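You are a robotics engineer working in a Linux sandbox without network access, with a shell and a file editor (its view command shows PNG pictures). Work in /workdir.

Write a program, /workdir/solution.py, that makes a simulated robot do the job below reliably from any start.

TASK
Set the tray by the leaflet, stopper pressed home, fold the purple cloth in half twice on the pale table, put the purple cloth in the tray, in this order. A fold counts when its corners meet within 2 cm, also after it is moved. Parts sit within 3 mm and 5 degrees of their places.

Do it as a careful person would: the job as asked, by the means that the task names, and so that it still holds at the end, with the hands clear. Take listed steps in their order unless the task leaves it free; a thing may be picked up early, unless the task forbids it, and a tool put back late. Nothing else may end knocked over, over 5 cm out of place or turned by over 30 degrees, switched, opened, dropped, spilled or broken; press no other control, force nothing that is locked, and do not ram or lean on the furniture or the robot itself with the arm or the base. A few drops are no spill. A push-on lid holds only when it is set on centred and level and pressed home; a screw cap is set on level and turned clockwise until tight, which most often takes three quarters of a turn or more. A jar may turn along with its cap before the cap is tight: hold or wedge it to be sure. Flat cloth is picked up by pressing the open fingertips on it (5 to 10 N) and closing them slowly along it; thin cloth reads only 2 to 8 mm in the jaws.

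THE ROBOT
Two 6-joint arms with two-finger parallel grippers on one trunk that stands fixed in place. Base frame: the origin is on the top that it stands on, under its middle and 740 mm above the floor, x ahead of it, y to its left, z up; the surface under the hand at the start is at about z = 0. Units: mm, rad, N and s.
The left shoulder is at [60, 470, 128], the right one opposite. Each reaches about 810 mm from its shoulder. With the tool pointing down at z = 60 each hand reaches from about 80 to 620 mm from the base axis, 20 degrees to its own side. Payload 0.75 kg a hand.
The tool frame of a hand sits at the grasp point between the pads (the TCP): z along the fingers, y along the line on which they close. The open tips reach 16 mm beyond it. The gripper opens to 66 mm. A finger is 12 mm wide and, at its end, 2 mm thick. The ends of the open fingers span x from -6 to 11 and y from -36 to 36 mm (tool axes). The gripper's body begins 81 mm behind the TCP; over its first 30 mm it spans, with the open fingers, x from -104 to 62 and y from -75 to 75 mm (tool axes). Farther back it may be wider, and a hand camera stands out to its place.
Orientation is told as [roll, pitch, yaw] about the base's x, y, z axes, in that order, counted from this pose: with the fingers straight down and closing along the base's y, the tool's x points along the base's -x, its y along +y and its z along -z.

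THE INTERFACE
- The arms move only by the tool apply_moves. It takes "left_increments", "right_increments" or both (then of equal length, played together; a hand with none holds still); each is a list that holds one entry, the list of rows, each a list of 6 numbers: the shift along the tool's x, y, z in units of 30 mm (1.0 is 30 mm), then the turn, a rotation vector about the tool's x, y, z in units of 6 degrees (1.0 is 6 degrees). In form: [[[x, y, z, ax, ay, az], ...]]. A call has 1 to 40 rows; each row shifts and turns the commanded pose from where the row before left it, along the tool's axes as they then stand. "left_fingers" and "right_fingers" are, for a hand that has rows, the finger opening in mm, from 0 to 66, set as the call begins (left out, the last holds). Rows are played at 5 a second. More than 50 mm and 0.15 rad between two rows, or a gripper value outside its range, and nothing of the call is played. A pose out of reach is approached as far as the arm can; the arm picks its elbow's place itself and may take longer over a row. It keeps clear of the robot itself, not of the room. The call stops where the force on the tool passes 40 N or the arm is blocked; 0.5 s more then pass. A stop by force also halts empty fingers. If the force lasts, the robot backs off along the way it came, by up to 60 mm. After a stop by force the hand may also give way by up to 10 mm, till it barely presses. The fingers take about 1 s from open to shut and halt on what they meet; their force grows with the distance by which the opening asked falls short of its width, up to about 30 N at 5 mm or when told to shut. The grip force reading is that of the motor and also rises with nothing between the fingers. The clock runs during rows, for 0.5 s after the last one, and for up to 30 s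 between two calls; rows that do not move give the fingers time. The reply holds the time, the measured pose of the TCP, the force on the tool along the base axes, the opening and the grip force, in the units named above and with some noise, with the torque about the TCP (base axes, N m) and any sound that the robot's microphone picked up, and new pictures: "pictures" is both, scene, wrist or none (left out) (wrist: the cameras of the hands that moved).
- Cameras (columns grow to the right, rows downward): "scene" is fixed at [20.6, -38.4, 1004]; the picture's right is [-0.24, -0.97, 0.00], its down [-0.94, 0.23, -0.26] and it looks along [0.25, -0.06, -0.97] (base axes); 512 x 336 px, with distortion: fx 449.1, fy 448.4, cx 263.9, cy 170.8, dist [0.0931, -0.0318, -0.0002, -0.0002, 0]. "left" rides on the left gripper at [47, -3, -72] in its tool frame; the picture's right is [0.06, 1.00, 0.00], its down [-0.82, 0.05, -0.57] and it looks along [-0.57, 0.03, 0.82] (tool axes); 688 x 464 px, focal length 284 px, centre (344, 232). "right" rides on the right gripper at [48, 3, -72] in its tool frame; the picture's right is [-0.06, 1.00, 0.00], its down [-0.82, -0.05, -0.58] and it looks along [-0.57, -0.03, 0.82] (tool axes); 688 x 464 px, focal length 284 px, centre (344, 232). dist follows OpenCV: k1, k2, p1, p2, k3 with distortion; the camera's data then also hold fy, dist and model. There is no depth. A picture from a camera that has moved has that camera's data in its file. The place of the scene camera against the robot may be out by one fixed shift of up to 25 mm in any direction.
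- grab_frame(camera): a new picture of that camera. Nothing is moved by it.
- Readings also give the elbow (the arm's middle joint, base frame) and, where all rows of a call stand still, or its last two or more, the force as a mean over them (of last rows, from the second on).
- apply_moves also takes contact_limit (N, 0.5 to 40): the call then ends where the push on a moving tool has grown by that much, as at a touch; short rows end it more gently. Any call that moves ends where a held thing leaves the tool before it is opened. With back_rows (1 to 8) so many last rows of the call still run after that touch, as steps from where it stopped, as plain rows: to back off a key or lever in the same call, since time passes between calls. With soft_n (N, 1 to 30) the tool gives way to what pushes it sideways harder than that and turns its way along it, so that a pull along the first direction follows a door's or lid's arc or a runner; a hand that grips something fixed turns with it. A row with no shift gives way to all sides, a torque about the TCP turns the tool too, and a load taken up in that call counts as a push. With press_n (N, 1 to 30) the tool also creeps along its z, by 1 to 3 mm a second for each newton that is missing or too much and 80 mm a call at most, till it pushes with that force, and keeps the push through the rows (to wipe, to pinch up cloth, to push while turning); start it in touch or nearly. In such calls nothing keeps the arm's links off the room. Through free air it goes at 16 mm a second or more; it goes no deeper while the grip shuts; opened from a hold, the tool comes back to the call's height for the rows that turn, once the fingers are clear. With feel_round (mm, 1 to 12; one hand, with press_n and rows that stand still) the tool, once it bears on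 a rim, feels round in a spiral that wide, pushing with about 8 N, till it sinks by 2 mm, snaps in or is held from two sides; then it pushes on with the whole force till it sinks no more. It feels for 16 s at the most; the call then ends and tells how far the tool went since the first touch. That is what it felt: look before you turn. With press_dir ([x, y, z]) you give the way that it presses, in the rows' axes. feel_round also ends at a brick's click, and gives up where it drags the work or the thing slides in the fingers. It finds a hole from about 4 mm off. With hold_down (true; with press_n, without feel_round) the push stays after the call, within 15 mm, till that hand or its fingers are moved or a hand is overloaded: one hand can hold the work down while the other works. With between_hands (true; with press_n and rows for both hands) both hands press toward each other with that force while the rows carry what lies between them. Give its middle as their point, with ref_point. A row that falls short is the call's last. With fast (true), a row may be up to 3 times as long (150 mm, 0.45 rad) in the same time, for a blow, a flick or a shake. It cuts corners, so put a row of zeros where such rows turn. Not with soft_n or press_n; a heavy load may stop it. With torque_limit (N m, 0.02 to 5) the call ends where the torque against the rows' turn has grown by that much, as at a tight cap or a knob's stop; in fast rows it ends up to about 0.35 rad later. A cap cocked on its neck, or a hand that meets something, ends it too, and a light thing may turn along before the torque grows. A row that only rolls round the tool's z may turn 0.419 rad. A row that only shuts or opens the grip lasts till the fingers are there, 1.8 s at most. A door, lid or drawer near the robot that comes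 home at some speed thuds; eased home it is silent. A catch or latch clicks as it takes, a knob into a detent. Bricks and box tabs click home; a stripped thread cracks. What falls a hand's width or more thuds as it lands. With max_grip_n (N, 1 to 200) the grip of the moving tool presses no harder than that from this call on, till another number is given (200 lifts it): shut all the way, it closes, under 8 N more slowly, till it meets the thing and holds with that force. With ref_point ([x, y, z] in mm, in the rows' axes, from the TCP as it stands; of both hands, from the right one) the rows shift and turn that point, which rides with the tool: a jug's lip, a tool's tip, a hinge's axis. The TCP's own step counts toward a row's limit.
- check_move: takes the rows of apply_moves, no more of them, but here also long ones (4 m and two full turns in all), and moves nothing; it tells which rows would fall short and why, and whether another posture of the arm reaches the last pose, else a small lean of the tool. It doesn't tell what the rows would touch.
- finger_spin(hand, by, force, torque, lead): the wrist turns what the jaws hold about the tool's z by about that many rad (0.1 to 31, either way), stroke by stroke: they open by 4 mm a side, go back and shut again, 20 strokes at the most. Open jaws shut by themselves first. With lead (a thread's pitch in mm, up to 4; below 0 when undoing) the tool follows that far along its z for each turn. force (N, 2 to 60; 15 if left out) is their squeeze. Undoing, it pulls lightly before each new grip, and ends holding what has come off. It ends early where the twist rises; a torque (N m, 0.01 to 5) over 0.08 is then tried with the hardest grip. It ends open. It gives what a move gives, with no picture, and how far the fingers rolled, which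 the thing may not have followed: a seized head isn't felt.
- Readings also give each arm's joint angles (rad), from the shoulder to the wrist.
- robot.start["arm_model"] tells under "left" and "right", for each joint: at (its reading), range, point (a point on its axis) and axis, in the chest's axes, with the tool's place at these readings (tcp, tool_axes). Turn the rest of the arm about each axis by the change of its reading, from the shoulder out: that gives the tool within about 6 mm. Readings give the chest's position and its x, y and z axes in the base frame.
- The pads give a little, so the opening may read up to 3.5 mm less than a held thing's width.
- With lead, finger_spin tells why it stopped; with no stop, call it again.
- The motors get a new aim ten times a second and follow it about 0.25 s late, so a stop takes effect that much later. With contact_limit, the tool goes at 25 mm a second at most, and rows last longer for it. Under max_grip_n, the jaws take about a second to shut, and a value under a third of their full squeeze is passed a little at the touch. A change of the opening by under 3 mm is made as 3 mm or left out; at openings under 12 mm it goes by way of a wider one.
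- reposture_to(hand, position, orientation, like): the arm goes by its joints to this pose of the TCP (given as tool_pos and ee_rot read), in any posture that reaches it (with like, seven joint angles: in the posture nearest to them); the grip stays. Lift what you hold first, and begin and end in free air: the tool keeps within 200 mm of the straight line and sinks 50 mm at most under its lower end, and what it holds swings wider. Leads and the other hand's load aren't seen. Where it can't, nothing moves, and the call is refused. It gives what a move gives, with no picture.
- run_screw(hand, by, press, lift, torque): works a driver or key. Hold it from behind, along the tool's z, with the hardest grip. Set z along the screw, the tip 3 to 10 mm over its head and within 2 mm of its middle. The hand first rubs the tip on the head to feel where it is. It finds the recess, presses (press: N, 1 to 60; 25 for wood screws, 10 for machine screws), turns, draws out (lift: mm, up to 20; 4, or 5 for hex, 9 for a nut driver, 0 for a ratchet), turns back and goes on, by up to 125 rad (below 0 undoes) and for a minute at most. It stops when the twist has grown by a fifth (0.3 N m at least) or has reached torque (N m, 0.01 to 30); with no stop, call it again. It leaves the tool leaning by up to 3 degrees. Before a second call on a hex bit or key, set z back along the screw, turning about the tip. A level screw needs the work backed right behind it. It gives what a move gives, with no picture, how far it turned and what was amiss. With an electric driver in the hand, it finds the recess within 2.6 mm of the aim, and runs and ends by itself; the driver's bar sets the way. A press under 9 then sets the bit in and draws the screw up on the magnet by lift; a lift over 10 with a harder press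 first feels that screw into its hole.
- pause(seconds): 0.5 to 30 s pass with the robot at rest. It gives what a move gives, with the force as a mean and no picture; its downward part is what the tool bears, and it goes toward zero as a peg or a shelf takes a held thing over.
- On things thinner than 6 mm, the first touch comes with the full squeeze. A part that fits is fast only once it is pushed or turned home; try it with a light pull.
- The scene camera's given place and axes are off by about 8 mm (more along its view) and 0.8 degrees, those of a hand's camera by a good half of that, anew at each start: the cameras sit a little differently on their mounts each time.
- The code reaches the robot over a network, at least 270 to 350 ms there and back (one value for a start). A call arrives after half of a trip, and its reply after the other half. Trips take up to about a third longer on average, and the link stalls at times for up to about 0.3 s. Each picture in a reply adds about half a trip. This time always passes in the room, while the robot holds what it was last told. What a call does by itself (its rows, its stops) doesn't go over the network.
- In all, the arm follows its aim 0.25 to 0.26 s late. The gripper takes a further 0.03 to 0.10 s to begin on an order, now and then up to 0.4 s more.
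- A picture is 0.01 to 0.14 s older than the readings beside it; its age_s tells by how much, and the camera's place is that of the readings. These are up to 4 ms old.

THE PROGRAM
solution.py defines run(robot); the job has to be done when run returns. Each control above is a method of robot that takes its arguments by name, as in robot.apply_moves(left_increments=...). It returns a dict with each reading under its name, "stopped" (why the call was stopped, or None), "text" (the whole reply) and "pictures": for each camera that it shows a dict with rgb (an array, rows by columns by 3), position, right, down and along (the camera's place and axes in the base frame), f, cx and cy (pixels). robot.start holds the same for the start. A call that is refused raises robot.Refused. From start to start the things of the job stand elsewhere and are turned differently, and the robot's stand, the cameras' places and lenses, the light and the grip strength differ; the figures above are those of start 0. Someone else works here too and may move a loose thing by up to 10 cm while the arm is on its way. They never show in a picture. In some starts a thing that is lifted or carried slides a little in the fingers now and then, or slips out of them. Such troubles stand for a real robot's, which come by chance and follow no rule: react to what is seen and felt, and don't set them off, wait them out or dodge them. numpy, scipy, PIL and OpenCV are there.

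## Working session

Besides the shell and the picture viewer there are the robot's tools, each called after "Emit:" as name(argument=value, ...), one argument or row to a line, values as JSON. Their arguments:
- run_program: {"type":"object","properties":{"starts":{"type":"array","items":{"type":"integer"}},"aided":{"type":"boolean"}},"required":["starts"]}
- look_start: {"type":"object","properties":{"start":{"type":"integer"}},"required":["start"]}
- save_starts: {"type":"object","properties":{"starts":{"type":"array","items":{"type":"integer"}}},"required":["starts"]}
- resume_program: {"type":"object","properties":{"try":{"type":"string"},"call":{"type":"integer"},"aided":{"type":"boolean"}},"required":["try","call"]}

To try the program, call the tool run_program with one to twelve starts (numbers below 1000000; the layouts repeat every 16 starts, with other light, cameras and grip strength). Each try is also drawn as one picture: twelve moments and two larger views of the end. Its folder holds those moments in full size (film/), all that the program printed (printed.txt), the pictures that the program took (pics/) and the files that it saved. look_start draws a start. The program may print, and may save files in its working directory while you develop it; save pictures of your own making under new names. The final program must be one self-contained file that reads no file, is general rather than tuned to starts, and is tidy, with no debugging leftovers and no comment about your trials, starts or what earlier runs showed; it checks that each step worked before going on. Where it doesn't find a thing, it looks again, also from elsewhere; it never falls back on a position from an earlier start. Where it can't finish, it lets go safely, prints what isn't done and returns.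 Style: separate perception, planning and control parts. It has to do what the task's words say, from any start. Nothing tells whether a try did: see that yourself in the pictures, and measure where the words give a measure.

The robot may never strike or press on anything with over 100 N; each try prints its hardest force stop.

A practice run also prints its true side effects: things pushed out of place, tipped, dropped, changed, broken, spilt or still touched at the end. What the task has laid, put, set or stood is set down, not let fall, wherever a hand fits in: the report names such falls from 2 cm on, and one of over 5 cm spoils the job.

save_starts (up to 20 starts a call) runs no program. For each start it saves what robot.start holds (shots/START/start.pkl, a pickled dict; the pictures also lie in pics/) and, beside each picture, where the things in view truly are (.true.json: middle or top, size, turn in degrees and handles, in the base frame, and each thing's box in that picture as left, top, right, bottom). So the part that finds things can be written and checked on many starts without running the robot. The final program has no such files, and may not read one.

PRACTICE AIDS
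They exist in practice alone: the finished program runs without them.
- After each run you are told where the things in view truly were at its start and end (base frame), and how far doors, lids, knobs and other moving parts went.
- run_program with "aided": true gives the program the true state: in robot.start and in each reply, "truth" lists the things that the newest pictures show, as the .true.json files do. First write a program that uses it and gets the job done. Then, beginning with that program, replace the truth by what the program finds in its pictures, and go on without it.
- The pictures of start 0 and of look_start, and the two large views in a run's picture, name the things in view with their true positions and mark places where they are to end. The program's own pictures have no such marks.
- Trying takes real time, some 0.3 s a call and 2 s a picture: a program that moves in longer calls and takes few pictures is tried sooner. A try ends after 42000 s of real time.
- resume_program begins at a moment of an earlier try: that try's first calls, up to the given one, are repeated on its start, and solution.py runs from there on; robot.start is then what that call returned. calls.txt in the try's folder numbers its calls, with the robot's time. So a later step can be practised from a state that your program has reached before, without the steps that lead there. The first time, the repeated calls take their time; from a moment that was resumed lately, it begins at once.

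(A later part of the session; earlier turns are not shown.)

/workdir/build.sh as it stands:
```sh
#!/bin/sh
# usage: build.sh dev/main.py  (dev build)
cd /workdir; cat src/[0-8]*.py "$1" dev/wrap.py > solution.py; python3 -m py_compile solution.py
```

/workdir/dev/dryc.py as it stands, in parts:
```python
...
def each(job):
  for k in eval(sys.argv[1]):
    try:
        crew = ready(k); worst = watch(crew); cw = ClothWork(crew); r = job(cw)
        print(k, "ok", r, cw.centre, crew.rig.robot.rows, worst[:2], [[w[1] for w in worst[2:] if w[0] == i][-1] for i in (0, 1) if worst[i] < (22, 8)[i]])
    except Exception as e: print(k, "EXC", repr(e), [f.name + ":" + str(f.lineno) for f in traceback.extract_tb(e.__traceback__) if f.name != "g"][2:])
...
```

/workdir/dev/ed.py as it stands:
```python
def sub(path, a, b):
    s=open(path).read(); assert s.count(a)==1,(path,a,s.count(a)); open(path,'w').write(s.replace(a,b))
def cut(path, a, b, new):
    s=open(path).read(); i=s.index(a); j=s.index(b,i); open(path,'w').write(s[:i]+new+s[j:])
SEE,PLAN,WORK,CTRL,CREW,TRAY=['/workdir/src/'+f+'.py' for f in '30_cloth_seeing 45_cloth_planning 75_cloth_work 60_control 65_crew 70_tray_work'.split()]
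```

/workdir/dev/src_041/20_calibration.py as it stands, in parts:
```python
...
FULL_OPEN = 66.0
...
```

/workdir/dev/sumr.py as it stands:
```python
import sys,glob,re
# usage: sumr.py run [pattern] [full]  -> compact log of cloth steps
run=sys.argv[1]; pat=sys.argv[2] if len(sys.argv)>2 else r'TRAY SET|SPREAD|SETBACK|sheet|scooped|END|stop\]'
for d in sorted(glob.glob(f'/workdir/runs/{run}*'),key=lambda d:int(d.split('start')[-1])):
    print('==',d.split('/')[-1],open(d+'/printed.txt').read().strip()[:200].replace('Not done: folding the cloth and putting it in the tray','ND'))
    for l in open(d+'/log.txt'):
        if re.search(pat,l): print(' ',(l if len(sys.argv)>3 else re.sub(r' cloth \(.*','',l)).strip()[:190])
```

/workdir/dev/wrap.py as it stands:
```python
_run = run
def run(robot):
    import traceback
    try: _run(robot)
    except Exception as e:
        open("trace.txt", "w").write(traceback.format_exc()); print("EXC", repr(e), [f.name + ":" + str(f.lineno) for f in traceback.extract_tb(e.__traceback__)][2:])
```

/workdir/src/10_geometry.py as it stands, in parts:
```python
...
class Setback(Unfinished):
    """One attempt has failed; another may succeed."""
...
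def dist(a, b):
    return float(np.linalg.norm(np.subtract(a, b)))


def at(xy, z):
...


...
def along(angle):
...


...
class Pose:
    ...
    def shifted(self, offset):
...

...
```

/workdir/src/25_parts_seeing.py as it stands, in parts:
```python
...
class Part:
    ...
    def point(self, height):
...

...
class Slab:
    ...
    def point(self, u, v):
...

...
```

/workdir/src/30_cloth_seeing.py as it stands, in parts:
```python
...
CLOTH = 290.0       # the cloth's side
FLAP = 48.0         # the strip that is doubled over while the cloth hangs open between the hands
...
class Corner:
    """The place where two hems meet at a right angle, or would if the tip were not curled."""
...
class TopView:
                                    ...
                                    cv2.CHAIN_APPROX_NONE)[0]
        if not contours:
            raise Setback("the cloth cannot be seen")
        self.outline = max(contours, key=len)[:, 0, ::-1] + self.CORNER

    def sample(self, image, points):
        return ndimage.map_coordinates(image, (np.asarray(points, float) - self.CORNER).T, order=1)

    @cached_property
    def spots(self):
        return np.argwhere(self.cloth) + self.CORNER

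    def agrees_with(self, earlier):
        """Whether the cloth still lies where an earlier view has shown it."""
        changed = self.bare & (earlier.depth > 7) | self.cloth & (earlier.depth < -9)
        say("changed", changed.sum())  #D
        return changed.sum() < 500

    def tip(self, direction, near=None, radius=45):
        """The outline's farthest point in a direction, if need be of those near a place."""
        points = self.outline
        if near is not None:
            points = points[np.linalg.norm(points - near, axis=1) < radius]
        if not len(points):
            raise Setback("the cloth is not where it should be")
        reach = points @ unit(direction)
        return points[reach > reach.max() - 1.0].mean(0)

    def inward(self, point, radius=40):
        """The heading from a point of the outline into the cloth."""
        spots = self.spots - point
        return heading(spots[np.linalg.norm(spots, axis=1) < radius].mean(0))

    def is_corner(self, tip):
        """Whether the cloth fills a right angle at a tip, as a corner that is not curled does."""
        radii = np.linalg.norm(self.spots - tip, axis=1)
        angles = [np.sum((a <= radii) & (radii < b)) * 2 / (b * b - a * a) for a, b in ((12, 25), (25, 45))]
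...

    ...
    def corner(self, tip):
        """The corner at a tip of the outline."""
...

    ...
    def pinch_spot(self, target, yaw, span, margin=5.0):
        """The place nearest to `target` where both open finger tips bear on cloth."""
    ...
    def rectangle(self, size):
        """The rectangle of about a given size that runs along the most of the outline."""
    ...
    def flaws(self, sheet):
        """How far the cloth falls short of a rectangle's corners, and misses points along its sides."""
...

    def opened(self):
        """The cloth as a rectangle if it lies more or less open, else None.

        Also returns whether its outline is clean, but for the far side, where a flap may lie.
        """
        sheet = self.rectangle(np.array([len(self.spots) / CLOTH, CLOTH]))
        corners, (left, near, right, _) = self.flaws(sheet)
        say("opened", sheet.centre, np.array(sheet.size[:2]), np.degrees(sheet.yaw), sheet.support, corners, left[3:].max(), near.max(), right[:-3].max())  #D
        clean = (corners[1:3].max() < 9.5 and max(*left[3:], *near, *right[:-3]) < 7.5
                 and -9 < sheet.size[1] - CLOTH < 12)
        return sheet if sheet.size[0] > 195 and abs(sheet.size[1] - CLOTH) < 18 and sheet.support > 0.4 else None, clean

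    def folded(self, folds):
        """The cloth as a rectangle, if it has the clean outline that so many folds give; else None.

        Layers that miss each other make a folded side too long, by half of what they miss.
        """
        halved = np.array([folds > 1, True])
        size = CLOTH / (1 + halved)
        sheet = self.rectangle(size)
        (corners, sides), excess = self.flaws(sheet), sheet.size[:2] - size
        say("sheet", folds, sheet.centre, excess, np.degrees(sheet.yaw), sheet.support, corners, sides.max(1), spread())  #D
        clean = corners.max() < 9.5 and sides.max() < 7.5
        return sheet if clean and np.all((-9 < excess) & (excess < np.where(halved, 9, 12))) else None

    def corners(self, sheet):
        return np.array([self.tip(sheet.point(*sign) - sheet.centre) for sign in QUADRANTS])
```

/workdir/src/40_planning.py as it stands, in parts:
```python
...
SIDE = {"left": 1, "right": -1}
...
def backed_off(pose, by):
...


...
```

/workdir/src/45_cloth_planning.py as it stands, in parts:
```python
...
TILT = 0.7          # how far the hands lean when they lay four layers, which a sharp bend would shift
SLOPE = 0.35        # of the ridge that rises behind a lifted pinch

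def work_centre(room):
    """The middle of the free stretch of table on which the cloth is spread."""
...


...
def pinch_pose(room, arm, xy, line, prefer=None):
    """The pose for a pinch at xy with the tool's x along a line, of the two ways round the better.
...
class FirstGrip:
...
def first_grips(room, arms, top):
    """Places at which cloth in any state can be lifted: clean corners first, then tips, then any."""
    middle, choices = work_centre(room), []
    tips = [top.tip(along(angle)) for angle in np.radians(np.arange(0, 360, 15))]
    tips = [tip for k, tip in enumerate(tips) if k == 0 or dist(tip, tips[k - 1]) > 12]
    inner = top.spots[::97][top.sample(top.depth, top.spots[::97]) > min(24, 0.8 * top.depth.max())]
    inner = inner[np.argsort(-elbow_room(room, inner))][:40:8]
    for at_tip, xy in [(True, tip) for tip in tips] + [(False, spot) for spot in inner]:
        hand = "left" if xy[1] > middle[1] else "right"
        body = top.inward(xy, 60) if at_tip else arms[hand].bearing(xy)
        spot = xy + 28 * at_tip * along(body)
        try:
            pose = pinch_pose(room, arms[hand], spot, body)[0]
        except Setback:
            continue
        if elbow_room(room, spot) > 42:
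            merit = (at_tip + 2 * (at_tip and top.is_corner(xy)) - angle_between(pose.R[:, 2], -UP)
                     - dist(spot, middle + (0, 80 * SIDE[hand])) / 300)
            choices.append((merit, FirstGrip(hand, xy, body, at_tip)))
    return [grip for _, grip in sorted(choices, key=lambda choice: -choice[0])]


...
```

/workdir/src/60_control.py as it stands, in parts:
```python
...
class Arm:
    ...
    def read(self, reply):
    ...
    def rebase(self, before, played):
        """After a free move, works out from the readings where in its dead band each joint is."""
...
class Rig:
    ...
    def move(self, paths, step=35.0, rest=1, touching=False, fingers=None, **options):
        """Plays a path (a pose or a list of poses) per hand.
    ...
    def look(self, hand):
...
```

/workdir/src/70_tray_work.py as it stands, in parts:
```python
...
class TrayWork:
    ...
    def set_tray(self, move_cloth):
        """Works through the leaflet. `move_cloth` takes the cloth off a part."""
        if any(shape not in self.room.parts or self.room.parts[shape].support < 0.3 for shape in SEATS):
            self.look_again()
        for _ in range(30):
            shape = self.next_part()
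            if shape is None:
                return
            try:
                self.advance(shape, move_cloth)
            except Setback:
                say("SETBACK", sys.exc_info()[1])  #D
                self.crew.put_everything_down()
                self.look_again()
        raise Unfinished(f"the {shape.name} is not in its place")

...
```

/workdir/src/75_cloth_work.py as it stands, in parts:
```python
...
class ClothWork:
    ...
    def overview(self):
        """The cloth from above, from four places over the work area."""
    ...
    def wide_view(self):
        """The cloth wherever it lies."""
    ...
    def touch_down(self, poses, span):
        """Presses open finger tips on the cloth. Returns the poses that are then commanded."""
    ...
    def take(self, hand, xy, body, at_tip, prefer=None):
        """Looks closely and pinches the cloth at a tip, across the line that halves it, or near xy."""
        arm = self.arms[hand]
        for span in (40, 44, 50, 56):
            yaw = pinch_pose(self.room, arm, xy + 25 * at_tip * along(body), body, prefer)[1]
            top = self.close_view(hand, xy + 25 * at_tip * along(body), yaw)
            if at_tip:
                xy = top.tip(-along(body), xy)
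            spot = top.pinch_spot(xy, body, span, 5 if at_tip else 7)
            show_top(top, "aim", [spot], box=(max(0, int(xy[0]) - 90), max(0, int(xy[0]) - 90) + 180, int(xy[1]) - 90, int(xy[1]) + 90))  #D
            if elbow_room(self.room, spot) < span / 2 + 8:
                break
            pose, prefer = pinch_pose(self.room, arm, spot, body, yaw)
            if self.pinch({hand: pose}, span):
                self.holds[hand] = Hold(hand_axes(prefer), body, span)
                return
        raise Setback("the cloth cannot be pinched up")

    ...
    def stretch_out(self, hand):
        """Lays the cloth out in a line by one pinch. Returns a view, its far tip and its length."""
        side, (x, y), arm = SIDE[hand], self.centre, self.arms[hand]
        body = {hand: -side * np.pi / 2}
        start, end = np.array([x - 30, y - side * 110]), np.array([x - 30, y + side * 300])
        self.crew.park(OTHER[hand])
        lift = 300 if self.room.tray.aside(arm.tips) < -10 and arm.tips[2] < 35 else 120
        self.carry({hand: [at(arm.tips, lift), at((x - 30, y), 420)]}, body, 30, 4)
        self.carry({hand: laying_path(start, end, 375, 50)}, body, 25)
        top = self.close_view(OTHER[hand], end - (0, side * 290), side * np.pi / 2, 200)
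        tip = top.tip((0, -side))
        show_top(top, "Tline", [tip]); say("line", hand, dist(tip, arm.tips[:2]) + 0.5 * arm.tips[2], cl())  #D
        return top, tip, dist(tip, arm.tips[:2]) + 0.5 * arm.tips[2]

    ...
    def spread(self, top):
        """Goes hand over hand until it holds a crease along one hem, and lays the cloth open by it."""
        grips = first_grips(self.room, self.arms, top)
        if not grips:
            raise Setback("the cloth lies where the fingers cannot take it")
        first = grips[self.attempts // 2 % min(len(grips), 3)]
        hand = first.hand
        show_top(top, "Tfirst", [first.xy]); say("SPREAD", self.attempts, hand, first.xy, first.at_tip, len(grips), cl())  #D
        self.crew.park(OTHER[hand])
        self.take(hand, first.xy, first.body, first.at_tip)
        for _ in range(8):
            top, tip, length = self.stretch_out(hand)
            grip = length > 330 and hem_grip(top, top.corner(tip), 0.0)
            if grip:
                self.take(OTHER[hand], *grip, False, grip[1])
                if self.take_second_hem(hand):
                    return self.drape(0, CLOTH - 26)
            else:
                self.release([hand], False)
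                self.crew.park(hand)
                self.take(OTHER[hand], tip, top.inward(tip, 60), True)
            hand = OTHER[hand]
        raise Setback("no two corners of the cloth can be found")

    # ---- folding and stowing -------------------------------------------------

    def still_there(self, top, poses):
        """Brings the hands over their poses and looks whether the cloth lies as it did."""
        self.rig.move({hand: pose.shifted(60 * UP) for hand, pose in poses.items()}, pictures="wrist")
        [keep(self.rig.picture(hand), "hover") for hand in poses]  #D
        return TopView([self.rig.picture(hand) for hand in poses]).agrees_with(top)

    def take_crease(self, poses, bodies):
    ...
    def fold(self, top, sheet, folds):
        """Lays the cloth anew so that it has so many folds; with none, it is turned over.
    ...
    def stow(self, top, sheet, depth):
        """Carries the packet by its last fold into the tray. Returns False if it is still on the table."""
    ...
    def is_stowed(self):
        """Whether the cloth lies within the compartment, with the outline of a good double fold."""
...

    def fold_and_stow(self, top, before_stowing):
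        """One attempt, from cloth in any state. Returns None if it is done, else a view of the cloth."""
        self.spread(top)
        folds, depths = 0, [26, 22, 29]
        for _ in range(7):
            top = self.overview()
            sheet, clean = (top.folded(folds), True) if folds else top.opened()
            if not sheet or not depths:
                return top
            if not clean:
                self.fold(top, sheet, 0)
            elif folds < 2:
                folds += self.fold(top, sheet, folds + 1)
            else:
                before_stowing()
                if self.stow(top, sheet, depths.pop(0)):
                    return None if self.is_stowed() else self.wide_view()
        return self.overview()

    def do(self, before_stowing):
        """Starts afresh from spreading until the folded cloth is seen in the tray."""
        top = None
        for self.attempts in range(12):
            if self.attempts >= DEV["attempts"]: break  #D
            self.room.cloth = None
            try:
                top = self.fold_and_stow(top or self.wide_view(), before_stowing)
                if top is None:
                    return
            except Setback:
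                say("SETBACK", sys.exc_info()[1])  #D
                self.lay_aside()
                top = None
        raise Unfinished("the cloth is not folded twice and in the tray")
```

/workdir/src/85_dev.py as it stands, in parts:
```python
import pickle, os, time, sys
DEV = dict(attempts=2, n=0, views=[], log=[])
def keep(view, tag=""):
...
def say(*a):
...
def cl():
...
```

```bash
cd /workdir && python3 dev/sumr.py 048 'TRAY SET|SPREAD|SETBACK|sheet|opened|line|pair|END|stop\]' | cut -c1-170
```

```text
== 048_start33 
  173 t=388 TRAY SET [275 -5.0]
  183 t=423 SPREAD 0 right [393 -72] True 14
== 048_start36 
  71 t=187 SETBACK the stopper cannot be taken
  82 t=237 SETBACK the stopper cannot be taken
  93 t=286 SETBACK the stopper cannot be taken
  104 t=336 SETBACK the stopper cannot be taken
  132 t=456 SETBACK the stopper cannot be taken
  143 t=503 SETBACK the stopper cannot be taken
== 048_start38 
== 048_start39 Not done: setting the tray and folding the cloth and putting it in the tray (the flask is not in its place).
  101 t=257   [stop] stopped in row 6 (right hand): the held thing left the tool; the commanded pose is now the measured one ()
  101 t=257 SETBACK a move was cut short: stopped in row 6 (right hand): the held thing left the tool; the commanded pose is now the measured one
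  111 t=288 SETBACK the flask cannot be taken
  122 t=340 SETBACK the flask cannot be taken
  150 t=462 SETBACK the flask cannot be taken
  178 t=596 SETBACK the flask cannot be taken
  228 t=815 SETBACK the flask cannot be taken
  239 t=872 SETBACK the flask cannot be taken
  267 t=1004 SETBACK the flask cannot be taken
  295 t=1140 SETBACK the flask cannot be taken
  323 t=1274 SETBACK the flask cannot be taken
  371 t=1489 SETBACK the flask cannot be taken
  382 t=1546 SETBACK the flask cannot be taken
  410 t=1692 SETBACK the flask cannot be taken
  438 t=1843 SETBACK the flask cannot be taken
  488 t=2088 SETBACK the flask cannot be taken
  499 t=2155 SETBACK the flask cannot be taken
  527 t=2307 SETBACK the flask cannot be taken
  555 t=2455 SETBACK the flask cannot be taken
  583 t=2601 SETBACK the flask cannot be found
  611 t=2737 SETBACK the flask cannot be found
  639 t=2876 SETBACK the flask cannot be found
  667 t=3014 SETBACK the flask cannot be found
  695 t=3152 SETBACK the flask cannot be found
  723 t=3291 SETBACK the flask cannot be found
  753 t=3450 END (setting the tray folding the cloth and putting it in the tray) TRUE pairs 32 49 max 106
== 048_start41 ND (the cloth is not folded twice and in the tray).
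  95 t=213 SETBACK the flask cannot be taken
  282 t=628 TRAY SET [275 20.0]
  292 t=666 SPREAD 0 right [355 -20.6] True 15
  317 t=733 line right 384
  331 t=772 pair 244
  335 t=796 line left 355
  350 t=843 line right 324
  363 t=883 line left 337
  379 t=925 pair 265
  397 t=981 opened [290 7.0] [238 289] 5.72 0.707 [1.7 10.3 2.8 10.8] 4.88 3.29 1.82
  416 t=1038 opened [304 34] [220 298] -2.71 0.675 [21.1 2.5 12.2 -0.9] 7.14 3.41 8.99
  443 t=1112 opened [305 0.7] [244 294] 8.01 0.68 [2.2 6.9 1.3 31] 4.33 2.45 1.59
  463 t=1172 sheet 1 [275 35] [13.5 7.0] -1.43 0.684 [6.1 3.7 18.6 17.0] [1.9 3.1 10.1 6.5] TRUE pairs 20 31 max 313
  463 t=1172 SPREAD 1 left [422 109] True 12
  476 t=1218 line left 271
  492 t=1267 line right 334
  503 t=1306 pair 283
  521 t=1359 opened [303 34] [248 284] -11 0.543 [43 7.6 6.2 8.2] 4.53 5.13 5.16
  542 t=1420 sheet 1 [283 51] [5.0 -14.5] 3.12 0.6 [8.6 -3.6 9.2 20.3] [6.1 5.5 12.1 6.1] TRUE pairs 6 136 max 288
  544 t=1430 END (folding the cloth and putting it in the tray) TRUE pairs 6 136 max 288
== 048_start42 ND (the cloth is not folded twice and in the tray).
  175 t=398 TRAY SET [275 -10.0]
  185 t=432 SPREAD 0 right [355 -28.2] True 17
  198 t=484 line right 285
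  214 t=531 line left 261
  228 t=575 line right 293
  242 t=615 line left 270
  256 t=659 line right 321
  268 t=699 line left 342
  282 t=741 pair 266
  299 t=790 opened [304 -7.7] [231 289] -6.58 0.847 [7.7 14.9 5.8 3.5] 3.14 3.37 2.38
  318 t=844 opened [283 -12.1] [249 291] 0.716 0.868 [2.5 -0.4 21.3 3.0] 1.82 5.27 2.8
  337 t=900 opened [280 -16.3] [247 291] 1.15 0.84 [0.3 12.9 15.8 6.0] 2.05 9.54 2.56
  356 t=956 opened [282 -9.8] [249 291] 0 0.878 [4.6 0.8 18.1 1.3] 2.38 2.51 2.65
  375 t=1016 opened [279 -14.7] [250 292] 0.859 0.935 [0.1 13.7 0.2 5.0] 2.73 2.12 2.61
  394 t=1071 opened [284 -10.0] [249 292] 0.859 0.911 [3.3 1.4 17.3 -0.6] 1.96 2.33 2.44
  412 t=1126 opened [283 -15.7] [251 292] 1.15 0.945 [0.4 13.9 1.6 5.0] 2.5 1.95 2.81
  430 t=1182 SPREAD 1 left [162 134] True 14
  440 t=1223 line left 394
  451 t=1262 pair 273
  468 t=1312 opened [285 -5.8] [233 288] -1.58 0.808 [4.7 -0.3 17.3 0.3] 2.35 2.08 1.61
  487 t=1369 opened [348 116] [240 304] 13.4 0.394 [-6.2 96 2.4 9.7] 82.5 60.9 2.7
  489 t=1379 END (folding the cloth and putting it in the tray) TRUE pairs 128 212 max 325
== 048_start45 Not done: setting the tray and folding the cloth and putting it in the tray (the stopper is not in its place).
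  87 t=213 SETBACK the stopper cannot be taken
  98 t=264 SETBACK the stopper cannot be taken
  109 t=316 SETBACK the stopper cannot be taken
  120 t=370 SETBACK the stopper cannot be taken
  131 t=424 SETBACK the stopper cannot be taken
  159 t=547 SETBACK the stopper cannot be taken
  170 t=584 SETBACK the stopper cannot be taken
  181 t=643 SETBACK the stopper cannot be taken
  209 t=776 SETBACK the stopper cannot be taken
  237 t=900 SETBACK the stopper cannot be taken
  269 t=1048   [stop] None (right hand out of reach, approached as far as the arm can: row 3 (row 3: the arm would meet the robot's body; short by 15.0 mm and 0.0 rad))
  269 t=1048 SETBACK a move was cut short: out of reach
  361 t=1449   [stop] None (left hand out of reach, approached as far as the arm can: row 13 (row 13: the arm would meet the robot's body; short by 6.0 mm and 0.035 rad))
  361 t=1449 SETBACK a move was cut short: out of reach
  424 t=1720   [stop] None (right hand out of reach, approached as far as the arm can: row 3 (row 3: the arm would meet the robot's body; short by 14.0 mm and 0.0 rad))
  424 t=1720 SETBACK a move was cut short: out of reach
  504 t=2063 SETBACK the stopper cannot be taken
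  515 t=2125 SETBACK the stopper cannot be taken
  526 t=2191 SETBACK the stopper cannot be taken
  554 t=2336 SETBACK the stopper cannot be taken
  582 t=2470 SETBACK the stopper cannot be taken
  610 t=2611 SETBACK the stopper cannot be taken
  642 t=2782   [stop] None (right hand out of reach, approached as far as the arm can: row 3 (row 3: the arm would meet the robot's body; short by 15.0 mm and 0.0 rad))
  642 t=2782 SETBACK a move was cut short: out of reach
  701 t=3048 SETBACK the stopper cannot be taken
  731 t=3205 END (setting the tray folding the cloth and putting it in the tray) TRUE pairs 45 82 max 126
== 048_start46 ND (the cloth is not folded twice and in the tray).
  136 t=336 TRAY SET [265 -10.0]
  146 t=372 SPREAD 0 right [354 -129] True 19
  176 t=452 line right 323
  190 t=497 line left 368
  207 t=544 line right 372
  220 t=585 pair 256
  239 t=638 opened [285 -14.7] [222 287] -0.286 0.845 [1.2 1.2 5.6 3.9] 2.01 5.42 2.88
  259 t=695 sheet 1 [264 13.0] [3.0 0.5] 1 0.834 [6.3 6.6 8.3 3.2] [2.0 5.4 4.6 1.6] TRUE pairs 38 156 max 322
  279 t=757 sheet 1 [267 15.7] [-8.5 1.5] 2.58 0.625 [3.6 7.4 22.8 3.9] [6.2 4.9 16.3 4.2] TRUE pairs 36 144 max 315
  279 t=757 SPREAD 1 left [403 90] True 13
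  291 t=800 line left 299
  304 t=843 line right 372
  318 t=888 line left 378
  335 t=938 line right 395
  349 t=979 line left 402
  361 t=1019 pair 210
  365 t=1044 line right 356
  376 t=1083 pair 249
  380 t=1107 line left 370
  392 t=1148 pair 217
  396 t=1172 line right 353
  407 t=1211 pair 229
  407 t=1211 SETBACK no two corners of the cloth can be found
  417 t=1244 END (folding the cloth and putting it in the tray) TRUE pairs 40 71 max 214
== 048_start48 ND (the cloth is not folded twice and in the tray).
  163 t=349 TRAY SET [275 -35]
  173 t=385 SPREAD 0 left [369 93] True 14
  185 t=431 line left 363
  198 t=471 pair 277
  215 t=526 opened [274 -34] [239 290] 0 0.769 [4.0 2.8 1.8 2.5] 2.22 2.21 2.48
  232 t=579 sheet 1 [275 -56] [5.5 -1.0] -0.286 0.762 [5.6 3.7 2.8 -1.2] [3.6 2.5 4.7 2.7] TRUE pairs 2 4 max 297
  256 t=659 sheet 2 [344 -56] [3.5 8.0] -4.71 0.755 [7.6 2.7 6.0 13.7] [2.9 2.3 8.6 3.3] TRUE pairs 1 10 max 22
  256 t=659 SPREAD 1 left [281 25.0] True 11
  268 t=701 line left 366
  283 t=745 line right 368
  297 t=791 line left 270
  311 t=834 line right 289
  324 t=876 line left 334
  340 t=921 line right 317
  353 t=964 line left 312
  365 t=1008 line right 353
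  369 t=1019 SETBACK there is no place to pinch the cloth
  370 t=1024 END (folding the cloth and putting it in the tray) TRUE pairs 63 130 max 330
== 048_start53 ND (the cloth is not folded twice and in the tray).
  9 t=29 SETBACK the flask cannot be taken
  173 t=433 TRAY SET [275 -55]
  183 t=469 SPREAD 0 left [281 57] True 14
  204 t=529 line left 368
  217 t=571 pair 276
  233 t=619 opened [294 -65] [237 294] 5.14 0.876 [1.9 1.1 7.7 4.7] 2.96 2.14 1.35
  254 t=678 sheet 1 [272 -78] [7.0 1.0] 1.58 0.894 [6.2 4.1 0.9 -1.4] [3.6 2.2 2.4 2.6] TRUE pairs 1 2 max 294
  277 t=754 sheet 2 [313 -61] [7.5 5.5] -1.72 0.858 [3.3 2.2 11.2 10.3] [1.8 2.2 5.5 1.9] TRUE pairs 4 12 max 23
  277 t=754 SPREAD 1 left [390 8.0] True 13
  292 t=801 line left 209
  321 t=877 line right 195
  335 t=918 line left 297
  352 t=967 line right 379
  374 t=1026 pair 272
  390 t=1076 opened [299 -55] [237 292] -2.71 0.782 [-0.5 2.5 1.9 6.5] 2.25 2.78 1.93
  411 t=1136 sheet 1 [273 -77] [6.0 -2.0] 2.44 0.835 [3.5 6.4 -1.9 0.4] [2.8 1.6 3.2 2.3] TRUE pairs 4 8 max 294
  435 t=1212 sheet 2 [342 -43] [13.0 7.0] -7.29 0.629 [19.5 20.3 10.4 6.3] [9.1 9.7 9.8 4.9] TRUE pairs 7 8 max 54
  437 t=1222 END (folding the cloth and putting it in the tray) TRUE pairs 7 8 max 54
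```

```bash
cd /workdir && grep -hE "overview|opened" runs/048_start42/log.txt | cut -c1-150; cat src/10_geometry.py | sed -n 1,110p
```

```text
299 t=790 overview cloth (386 133 5) (216 136 13) (171 -134 12) (353 -141 2) open 0.77 top 28
299 t=790 opened [304 -7.7] [231 289] -6.58 0.847 [7.7 14.9 5.8 3.5] 3.14 3.37 2.38
318 t=844 overview cloth (152 135 7) (372 122 14) (365 -149 16) (187 -138 1) open 0.83 top 16
318 t=844 opened [283 -12.1] [249 291] 0.716 0.868 [2.5 -0.4 21.3 3.0] 1.82 5.27 2.8
337 t=900 overview cloth (354 133 10) (163 114 13) (185 -160 1) (380 -137 2) open 0.82 top 16
337 t=900 opened [280 -16.3] [247 291] 1.15 0.84 [0.3 12.9 15.8 6.0] 2.05 9.54 2.56
356 t=956 overview cloth (153 138 8) (370 122 14) (362 -151 14) (177 -136 1) open 0.83 top 14
356 t=956 opened [282 -9.8] [249 291] 0 0.878 [4.6 0.8 18.1 1.3] 2.38 2.51 2.65
375 t=1016 overview cloth (354 135 10) (163 118 12) (153 -163 9) (378 -136 1) open 0.85 top 12
375 t=1016 opened [279 -14.7] [250 292] 0.859 0.935 [0.1 13.7 0.2 5.0] 2.73 2.12 2.61
394 t=1071 overview cloth (153 136 9) (372 124 14) (365 -152 13) (179 -138 1) open 0.83 top 14
394 t=1071 opened [284 -10.0] [249 292] 0.859 0.911 [3.3 1.4 17.3 -0.6] 1.96 2.33 2.44
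412 t=1126 overview cloth (357 135 10) (166 116 13) (158 -164 9) (381 -140 1) open 0.85 top 13
412 t=1126 opened [283 -15.7] [251 292] 1.15 0.945 [0.4 13.9 1.6 5.0] 2.5 1.95 2.81
430 t=1182 overview cloth (154 136 8) (373 123 14) (364 -155 12) (178 -140 1) open 0.83 top 14
468 t=1312 overview cloth (167 147 1) (182 -130 12) (349 -157 4) (353 113 3) open 0.76 top 14
468 t=1312 opened [285 -5.8] [233 288] -1.58 0.808 [4.7 -0.3 17.3 0.3] 2.35 2.08 1.61
487 t=1369 overview cloth (369 246 9) (466 7 14) (266 -62 1) (273 162 3) open 0.65 top 36
487 t=1369 opened [348 116] [240 304] 13.4 0.394 [-6.2 96 2.4 9.7] 82.5 60.9 2.7
import itertools
from dataclasses import dataclass, field, replace
from functools import cached_property

import cv2
import numpy as np
from scipy import ndimage
from scipy.spatial import cKDTree
from scipy.spatial.distance import cdist
from scipy.spatial.transform import Rotation

HANDS = ("left", "right")
UP = np.array([0.0, 0.0, 1.0])
TOOL_DOWN = np.diag([-1.0, 1.0, -1.0])


class Unfinished(Exception):
    """A step could not be done, even after looking and trying again."""


class Setback(Unfinished):
    """One attempt has failed; another may succeed."""


# =============================================================================
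# Geometry and kinematics
# =============================================================================

def unit(v):
    v = np.asarray(v, float)
    return v / np.maximum(np.linalg.norm(v, axis=-1, keepdims=True), 1e-9)


def dist(a, b):
    return float(np.linalg.norm(np.subtract(a, b)))


def at(xy, z):
    return np.array([xy[0], xy[1], z], float)


def heading(v):
    return float(np.arctan2(v[1], v[0]))


def along(angle):
    return np.stack([np.cos(angle), np.sin(angle)], -1)


def angle_between(a, b):
    return float(np.arccos(np.clip(unit(a) @ unit(b), -1, 1)))


def lattice(*axes):
    return np.stack(np.meshgrid(*axes, indexing="ij"), -1).reshape(-1, len(axes))


def at_level(points, z):
    return np.concatenate([points, np.full(np.shape(points)[:-1] + (1,), z)], -1)


def wrap(angle, period=2 * np.pi):
    return (angle + period / 2) % period - period / 2


def turn(vector):
    return cv2.Rodrigues(np.asarray(vector, float))[0]


def turn_vector(matrix):
    return Rotation.from_matrix(matrix).as_rotvec()


def swing(a, b):
    """The smallest turn that takes direction a to direction b."""
    axis = np.cross(a, b)
    if np.linalg.norm(axis) < 1e-6:
        axis = np.cross(a, [0.6, 0.8, 0.0])
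    return turn(unit(axis) * angle_between(a, b))


def skew(v):
    half = np.zeros(v.shape[:-1] + (3, 3))
    half[..., 0, 1], half[..., 0, 2], half[..., 1, 2] = -v[..., 2], v[..., 1], -v[..., 0]
    return half - np.swapaxes(half, -1, -2)


def hand_axes(yaw, lean=0.0, toward=None):
    """Tool axes with the fingers down, their tips swung by `lean` toward a heading."""
    toward = yaw if toward is None else toward
    return turn(lean * at(along(toward - np.pi / 2), 0)) @ turn(yaw * UP) @ TOOL_DOWN


@dataclass
class Pose:
    p: np.ndarray
    R: np.ndarray

    def __matmul__(self, other):
        return Pose(self.p + self.R @ other.p, self.R @ other.R)

    def inverse(self):
        return Pose(-self.R.T @ self.p, self.R.T)

    def apply(self, points):
        return np.asarray(points, float) @ self.R.T + self.p

    def shifted(self, offset):
        return Pose(self.p + offset, self.R)
```

```bash
cd /workdir && cat dev/x1.py dev/x6.py; cat dev/dc2.py; cat dev/dryc.py
```

```text
def state(robot, runs):
    c = robot.start["clock"]; key = min(runs, key=lambda k: abs(k - c)); run, job = runs[key]
    robot = Spy(robot); crew = resumed_crew(robot, run); job(crew, ClothWork(crew))
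def nextvar(V):
    f = "/workdir/dev/counter"; k = int(open(f).read()); open(f, "w").write(str(k + 1)); say("VARIANT", k, V[k % len(V)]); return V[k % len(V)]
def trial(crew, cw):
    top = cw.overview(); sheet = top.folded(1) or top.rectangle(np.array([290, 145.]))
    cw.fold(top, sheet, 2)
    top = cw.overview(); sheet = top.folded(2) or top.rectangle(np.array([145, 145.]))
    cw.stow(top, sheet, 26) and cw.is_stowed()

def run(robot): state(robot, {570: ("042_start35", trial), 616: ("042_start37", trial), 607: ("042_start40", trial), 579: ("048_start48", trial), 678: ("048_start53", trial)})
exec(open('/workdir/dev/dryc.py').read())
def job(cw): return cw.fold_and_stow(cw.wide_view(), lambda: None)
each(job)
import sys; __name__ = "x"
exec(open('/workdir/dev/dry.py').read())
def show_top(*a, **k): pass
def scene(*a): pass
_TV = TopView
def fake_top(poly):
    t = _TV.__new__(_TV); m = np.zeros(_TV.SIZE, np.uint8); cv2.fillPoly(m, [(np.array(poly) - _TV.CORNER)[:, ::-1].astype(np.int32)], 1)
    t.cloth = m > 0; t.bare = ~t.cloth; t.depth = ndimage.distance_transform_edt(t.cloth) - ndimage.distance_transform_edt(t.bare); t.outline = max(cv2.findContours(m, 0, 1)[0], key=len)[:, 0, ::-1] + _TV.CORNER; return t
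POLY = [None]; RNG = np.random.default_rng(1)
def TopView(views, level=0, d=0): return fake_top(POLY[0])
DEV["clock"] = 0
def wrapm(name, after=None, before=None):
    f = getattr(ClothWork, name)
    def g(s, *a, **k):
        before and before(s, *a, **k); r = f(s, *a, **k); after and after(s, *a, **k); return r
    setattr(ClothWork, name, g)
def box(c, u, v, yaw=0.0): s = Slab((0, 0, 0), np.array(c, float), yaw); return [s.point(a * u, b * v) for a, b in QUADRANTS]
def a1(s, paths, *a, **k):
    h = list(paths)[0]; y = s.centre[1]
    if len(paths) == 1 and abs(paths[h][-1][2] - 50) < 1: p = s.arms[h].tips[:2]; d = SIDE[h]; POLY[0] = p + np.array([(0, 0), (70, -285 * d), (0, -355 * d), (-70, -285 * d)])
    if len(paths) == 2 and abs(paths[h][-1][2] - 20) < 1: e = paths[h][-1][0]; POLY[0] = [(e, y + 215), (e - 215, y), (e, y - 215)]
_TV.weave = lambda s, *a: np.pi / 4 + RNG.uniform(-.05, .05)
def a3(s, folds, width):
    d = plan_drape(s.room, folds); u = unit(d.end - d.start); n = (120, 73, 73)[folds]
    POLY[0] = box(d.end + ((60, 60, 36)[folds] - n) * u, *((120, 145), (145, 73), (73, 73))[folds], RNG.uniform(-.08, .08))
def a4(s, *a): b = s.room.compartment; POLY[0] = box(b.centre, 73, 73, b.yaw)
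def a5(s, *a): s.arms["right"].opening = 3.8
wrapm("carry", a1); wrapm("drape", a3); wrapm("stow", a4); wrapm("scoop", a5)
def hands_gap(crew):
    a, b = (crew.arms[h].pose.apply(hand_points(crew.arms[h].opening)) for h in HANDS); return cKDTree(a).query(b)[0].min()
def watch(crew):
    send = crew.rig._send; worst = [999, 999]
    def f(rows, fingers=None, **o):
        n = len(next(iter(rows.values())))
        for k in range(n):
            r = send({h: v[k:k + 1] for h, v in rows.items()}, fingers, **o)
            if k % 2 == 0 or k == n - 1:
                c = culprit(crew); g = hands_gap(crew), c[0]
                for i in (0, 1):
                    if g[i] < worst[i]: worst[i] = round(g[i]); worst.append((i, [q.name for q in traceback.extract_stack() if q.name not in ("g", "f", "move", "each", "<module>", "job", "fold_and_stow")] + [c[1:]]))
        return r
    crew.rig._send = f; return worst
def ready(k):
    crew, T = fake_crew(k); w = TrayWork.__new__(TrayWork); w.room = crew.room
    for s in SEATS: crew.room.parts[s] = w.home(s)
    POLY[0] = np.array(T["purple cloth"]["corners"])[:, :2]; crew.park(*HANDS); crew.room.cloth = None; return crew
def each(job):
  for k in eval(sys.argv[1]):
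    try:
        crew = ready(k); worst = watch(crew); cw = ClothWork(crew); r = job(cw)
        print(k, "ok", r, cw.centre, crew.rig.robot.rows, worst[:2], [[w[1] for w in worst[2:] if w[0] == i][-1] for i in (0, 1) if worst[i] < (22, 8)[i]])
    except Exception as e: print(k, "EXC", repr(e), [f.name + ":" + str(f.lineno) for f in traceback.extract_tb(e.__traceback__) if f.name != "g"][2:])
def culprit(crew):
    r = crew.room; out = []
    for h, a in crew.arms.items():
        P = a.pose.apply(hand_points(a.opening))
        d = dict(table=a.pose.apply(HAND_BODY)[:, 2].min() - 8, pole=(np.hypot(P[:, 0], P[:, 1]) - np.where(P[:, 2] < 110, 48, 28)).min(), leaf=r.leaflet.distance(P).min(), tray=np.maximum(r.tray.distance(P), -r.compartment.aside(P)).min(), parts=min(p.distance(P).min() for p in r.parts.values()), board=r.board.distance(P).min() if r.board else 999, shirt=r.shirt.distance(P).min() if r.shirt else 999)
        k = min(d, key=d.get); out.append((d[k], h, k, a.tips.round()))
    return min(out, key=lambda o: o[0])
```

```bash
cd /workdir
cat > /tmp/e.py <<'E'
exec(open('/workdir/dev/ed.py').read())
cut(SEE, "    def opened(self):", "    def folded(self, folds):", '''    @cached_property
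    def opened(self):
        """The cloth as a rectangle if it lies more or less open, with a flap at its far side; else None."""
        sheet = self.rectangle(np.array([len(self.spots) / CLOTH, CLOTH]))
        c, (l, n, r, _) = self.flaws(sheet); say("opened", sheet.centre, np.array(sheet.size[:2]), np.degrees(sheet.yaw), sheet.support, c, l[3:].max(), n.max(), r[:-3].max())  #D
        return sheet if sheet.size[0] > 195 and abs(sheet.size[1] - CLOTH) < 18 and sheet.support > 0.4 else None

    def ears(self):
        """The near corners of the open cloth that are turned in, by their side."""
        sheet = self.opened
        corners = {hand: Corner(sheet.point(-sheet.size[0] / 2, side * sheet.size[1] / 2),
                                sheet.yaw - side * np.pi / 4) for hand, side in SIDE.items() if sheet}
        return {hand: corner for hand, corner in corners.items() if 9.5 < self.gap(corner.point) < 30}

    def hem_is_clean(self):
        """Whether the open cloth has a clean outline everywhere but at its flap."""
        corners, (left, near, right, _) = self.flaws(self.opened)
        return (corners[1:3].max() < 9.5 and max(*left[3:], *near, *right[:-3]) < 7.5
                and -9 < self.opened.size[1] - CLOTH < 12)

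''')
s=open(SEE).read(); i=s.index("    def corners(self, sheet):"); open(SEE,'w').write(s[:i]+"\n")
sub(SEE, '''    @cached_property
    def spots(self):''', '''    def gap(self, point):
        """How far a point lies outside the cloth."""
        return -self.sample(self.depth, [point])[0]

    @cached_property
    def spots(self):''')
sub(SEE, '''    def inward(self, point, radius=40):''', '''    def far_tip(self, origin, toward):
        """The tip that lies farthest from a place toward a heading; a clean corner is preferred."""
        tips = [self.tip(along(toward + swerve)) for swerve in (0.0, -0.5, 0.5)]
        return max(tips, key=lambda tip: dist(tip, origin) + 25 * self.is_corner(tip))

    def inward(self, point, radius=40):''')
sub(PLAN, '''    """Places at which cloth in any state can be lifted: clean corners first, then tips, then any."""
    middle, choices = work_centre(room), []
''', '''    """Places at which cloth in any state can be lifted: clean corners first, then tips, then any.

    A corner that is tucked under comes before all: spread from there, it ends up turned upward.
    """
    for hand, ear in top.ears().items():
        return [FirstGrip(hand, ear.point, ear.bisector, True)]
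    middle, choices = work_centre(room), []
''')
sub(PLAN, "        spot = xy + 28 * at_tip * along(body)", "        spot = xy + TIP_INSET * at_tip * along(body)")
sub(PLAN, "SLOPE = 0.35 ", "TIP_INSET = 34.0    # of a pinch from the tip that it is to lift\nSLOPE = 0.35 ")
sub(WORK, "            spot = top.pinch_spot(xy, body, span, 5 if at_tip else 7)", "            spot = top.pinch_spot(xy + TIP_INSET * at_tip * along(body), body, span, 5 if at_tip else 7)")
sub(WORK, "        tip = top.tip((0, -side))\n", "        tip = top.far_tip(arm.tips[:2], body[hand])\n")
sub(WORK, "length > 330", "length > 315")
cut(WORK, "    def fold_and_stow(self", "    def do(self", '''    def fold_and_stow(self, before_stowing):
        """Folds the open cloth twice and lays it in the tray, looking at it after each step."""
        folds, depths = 0, [26, 22, 29]
        top = self.smooth()
        sheet = top.opened
        for _ in range(8):
            if folds < 2:
                folds += self.fold(top, sheet, folds + 1)
            else:
                before_stowing()
                if self.stow(top, sheet, depths.pop(0)):
                    if self.is_stowed():
                        return
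                    raise Setback("the cloth does not lie well in the tray")
            top = self.overview()
            sheet = top.folded(folds) if folds else top.opened and top.hem_is_clean() and top.opened
            if not sheet or not depths:
                break
        raise Rumpled(top)

''')
cut(WORK, "                top = self.fold_and_stow(top or", "            except Setback:\n                say", '''                self.spread(top or self.wide_view())
                return self.fold_and_stow(before_stowing)
            except Rumpled as rumpled:
                top = rumpled.args[0]
''')
sub(WORK, '''@dataclass
class Hold:''', '''class Rumpled(Setback):
    """The cloth has to be spread anew. Its argument is the view that shows this."""


@dataclass
class Hold:''')
sub(WORK, '''    # ---- folding and stowing''', '''    def stroke_out(self, hand, corner, gap):
        """Flattens a corner that is turned up: one finger pins the cloth, the other sweeps outward."""
        inward = along(corner.bisector)
        xy = corner.point + (gap + 30) * inward
        pose = pinch_pose(self.room, self.arms[hand], xy, corner.bisector + np.pi / 2)[0]
        down = self.touch_down({hand: pose}, 14)[hand]
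        for opening in np.linspace(14, FULL_OPEN, 5)[1:]:
            self.rig.move({hand: down.shifted(at((7 - opening / 2) * inward, 0))},
                          fingers={hand: opening}, touching=True)
            say("stroke", self.arms[hand].opening, self.arms[hand].tips - at(corner.point, 0), self.arms[hand].force)  #D
        self.rig.move({hand: backed_off(self.arms[hand].pose, 30)}, step=15, touching=True)
        self.arms[hand].rebase(None, None)
        keep(self.rig.look(hand), "stroked"); say("stroked", cl())  #D

    def open_view(self):
        top = self.overview()
        if not top.opened:
            raise Rumpled(top)
        return top

    def smooth(self):
        """Turns the open cloth over until the near hem and the one on the flap have both been seen clean."""
        flap_is_clean = False
        for turns in range(6):
            top = self.open_view()
            for hand, ear in top.ears().items():
                self.stroke_out(hand, ear, top.gap(ear.point))
            if top.ears():
                top = self.open_view()
            if top.ears() and turns > 1:
                break
            if flap_is_clean and top.hem_is_clean() and top.opened.size[0] > CLOTH - FLAP - 9:
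                return top
            if self.fold(top, top.opened, 0):
                flap_is_clean = top.hem_is_clean()
        else:
            top = self.overview()
        raise Rumpled(top)

    # ---- folding and stowing''')
E
python3 /tmp/e.py; cat > dev/dc2.py <<'E'
exec(open('/workdir/dev/dryc.py').read())
def job(cw):
    cw.spread(cw.wide_view())
    top = cw.overview(); s = top.opened
    for h, side in SIDE.items(): cw.stroke_out(h, Corner(s.point(-s.size[0] / 2, side * s.size[1] / 2), s.yaw - side * np.pi / 4), 15)
    return cw.fold_and_stow(lambda: None)
each(job)
E
./build.sh src/90_main.py; time python3 dev/dc2.py "range(16)" q
```

```text
0 ok None [275. -35.] 1993 [21, 9] [['fold', 'drape', 'carry', ('left', 'pole', array([141.,  65., 138.]))]]
1 ok None [275.  -5.] 1993 [22, 9] []
2 ok None [275.  -5.] 2001 [22, 9] []
3 ok None [275. -10.] 1996 [23, 9] []
4 ok None [275. -50.] 1989 [22, 9] []
5 ok None [275. -55.] 1991 [23, 8] []
6 ok None [275.   5.] 1996 [22, 9] []
7 ok None [275.  20.] 1994 [22, 9] []
8 ok None [275.   0.] 1999 [22, 9] []
9 ok None [275.  20.] 2001 [21, 9] [['fold', 'drape', 'carry', ('right', 'pole', array([141., -80., 138.]))]]
10 ok None [275. -10.] 1989 [23, 9] []
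11 ok None [275.  10.] 2000 [22, 9] []
12 ok None [275. -60.] 2006 [23, 8] []
13 ok None [275.   0.] 1995 [21, 9] [['fold', 'drape', 'carry', ('right', 'pole', array([142., -78., 123.]))]]
14 ok None [270.6 -10. ] 2003 [24, 9] []
15 ok None [275. -10.] 1997 [23, 9] []
real	1m51.169s
user	1m50.396s
sys	0m0.829s
```

```bash
cd /workdir && sed -i 's/DEV = dict(attempts=2/DEV = dict(attempts=3/' src/85_dev.py && ./build.sh src/90_main.py && df -h /workdir | tail -1 && du -sh runs
```

```text
/dev/vda        252G  8.4G   73G  11% /
6.9G	runs
```

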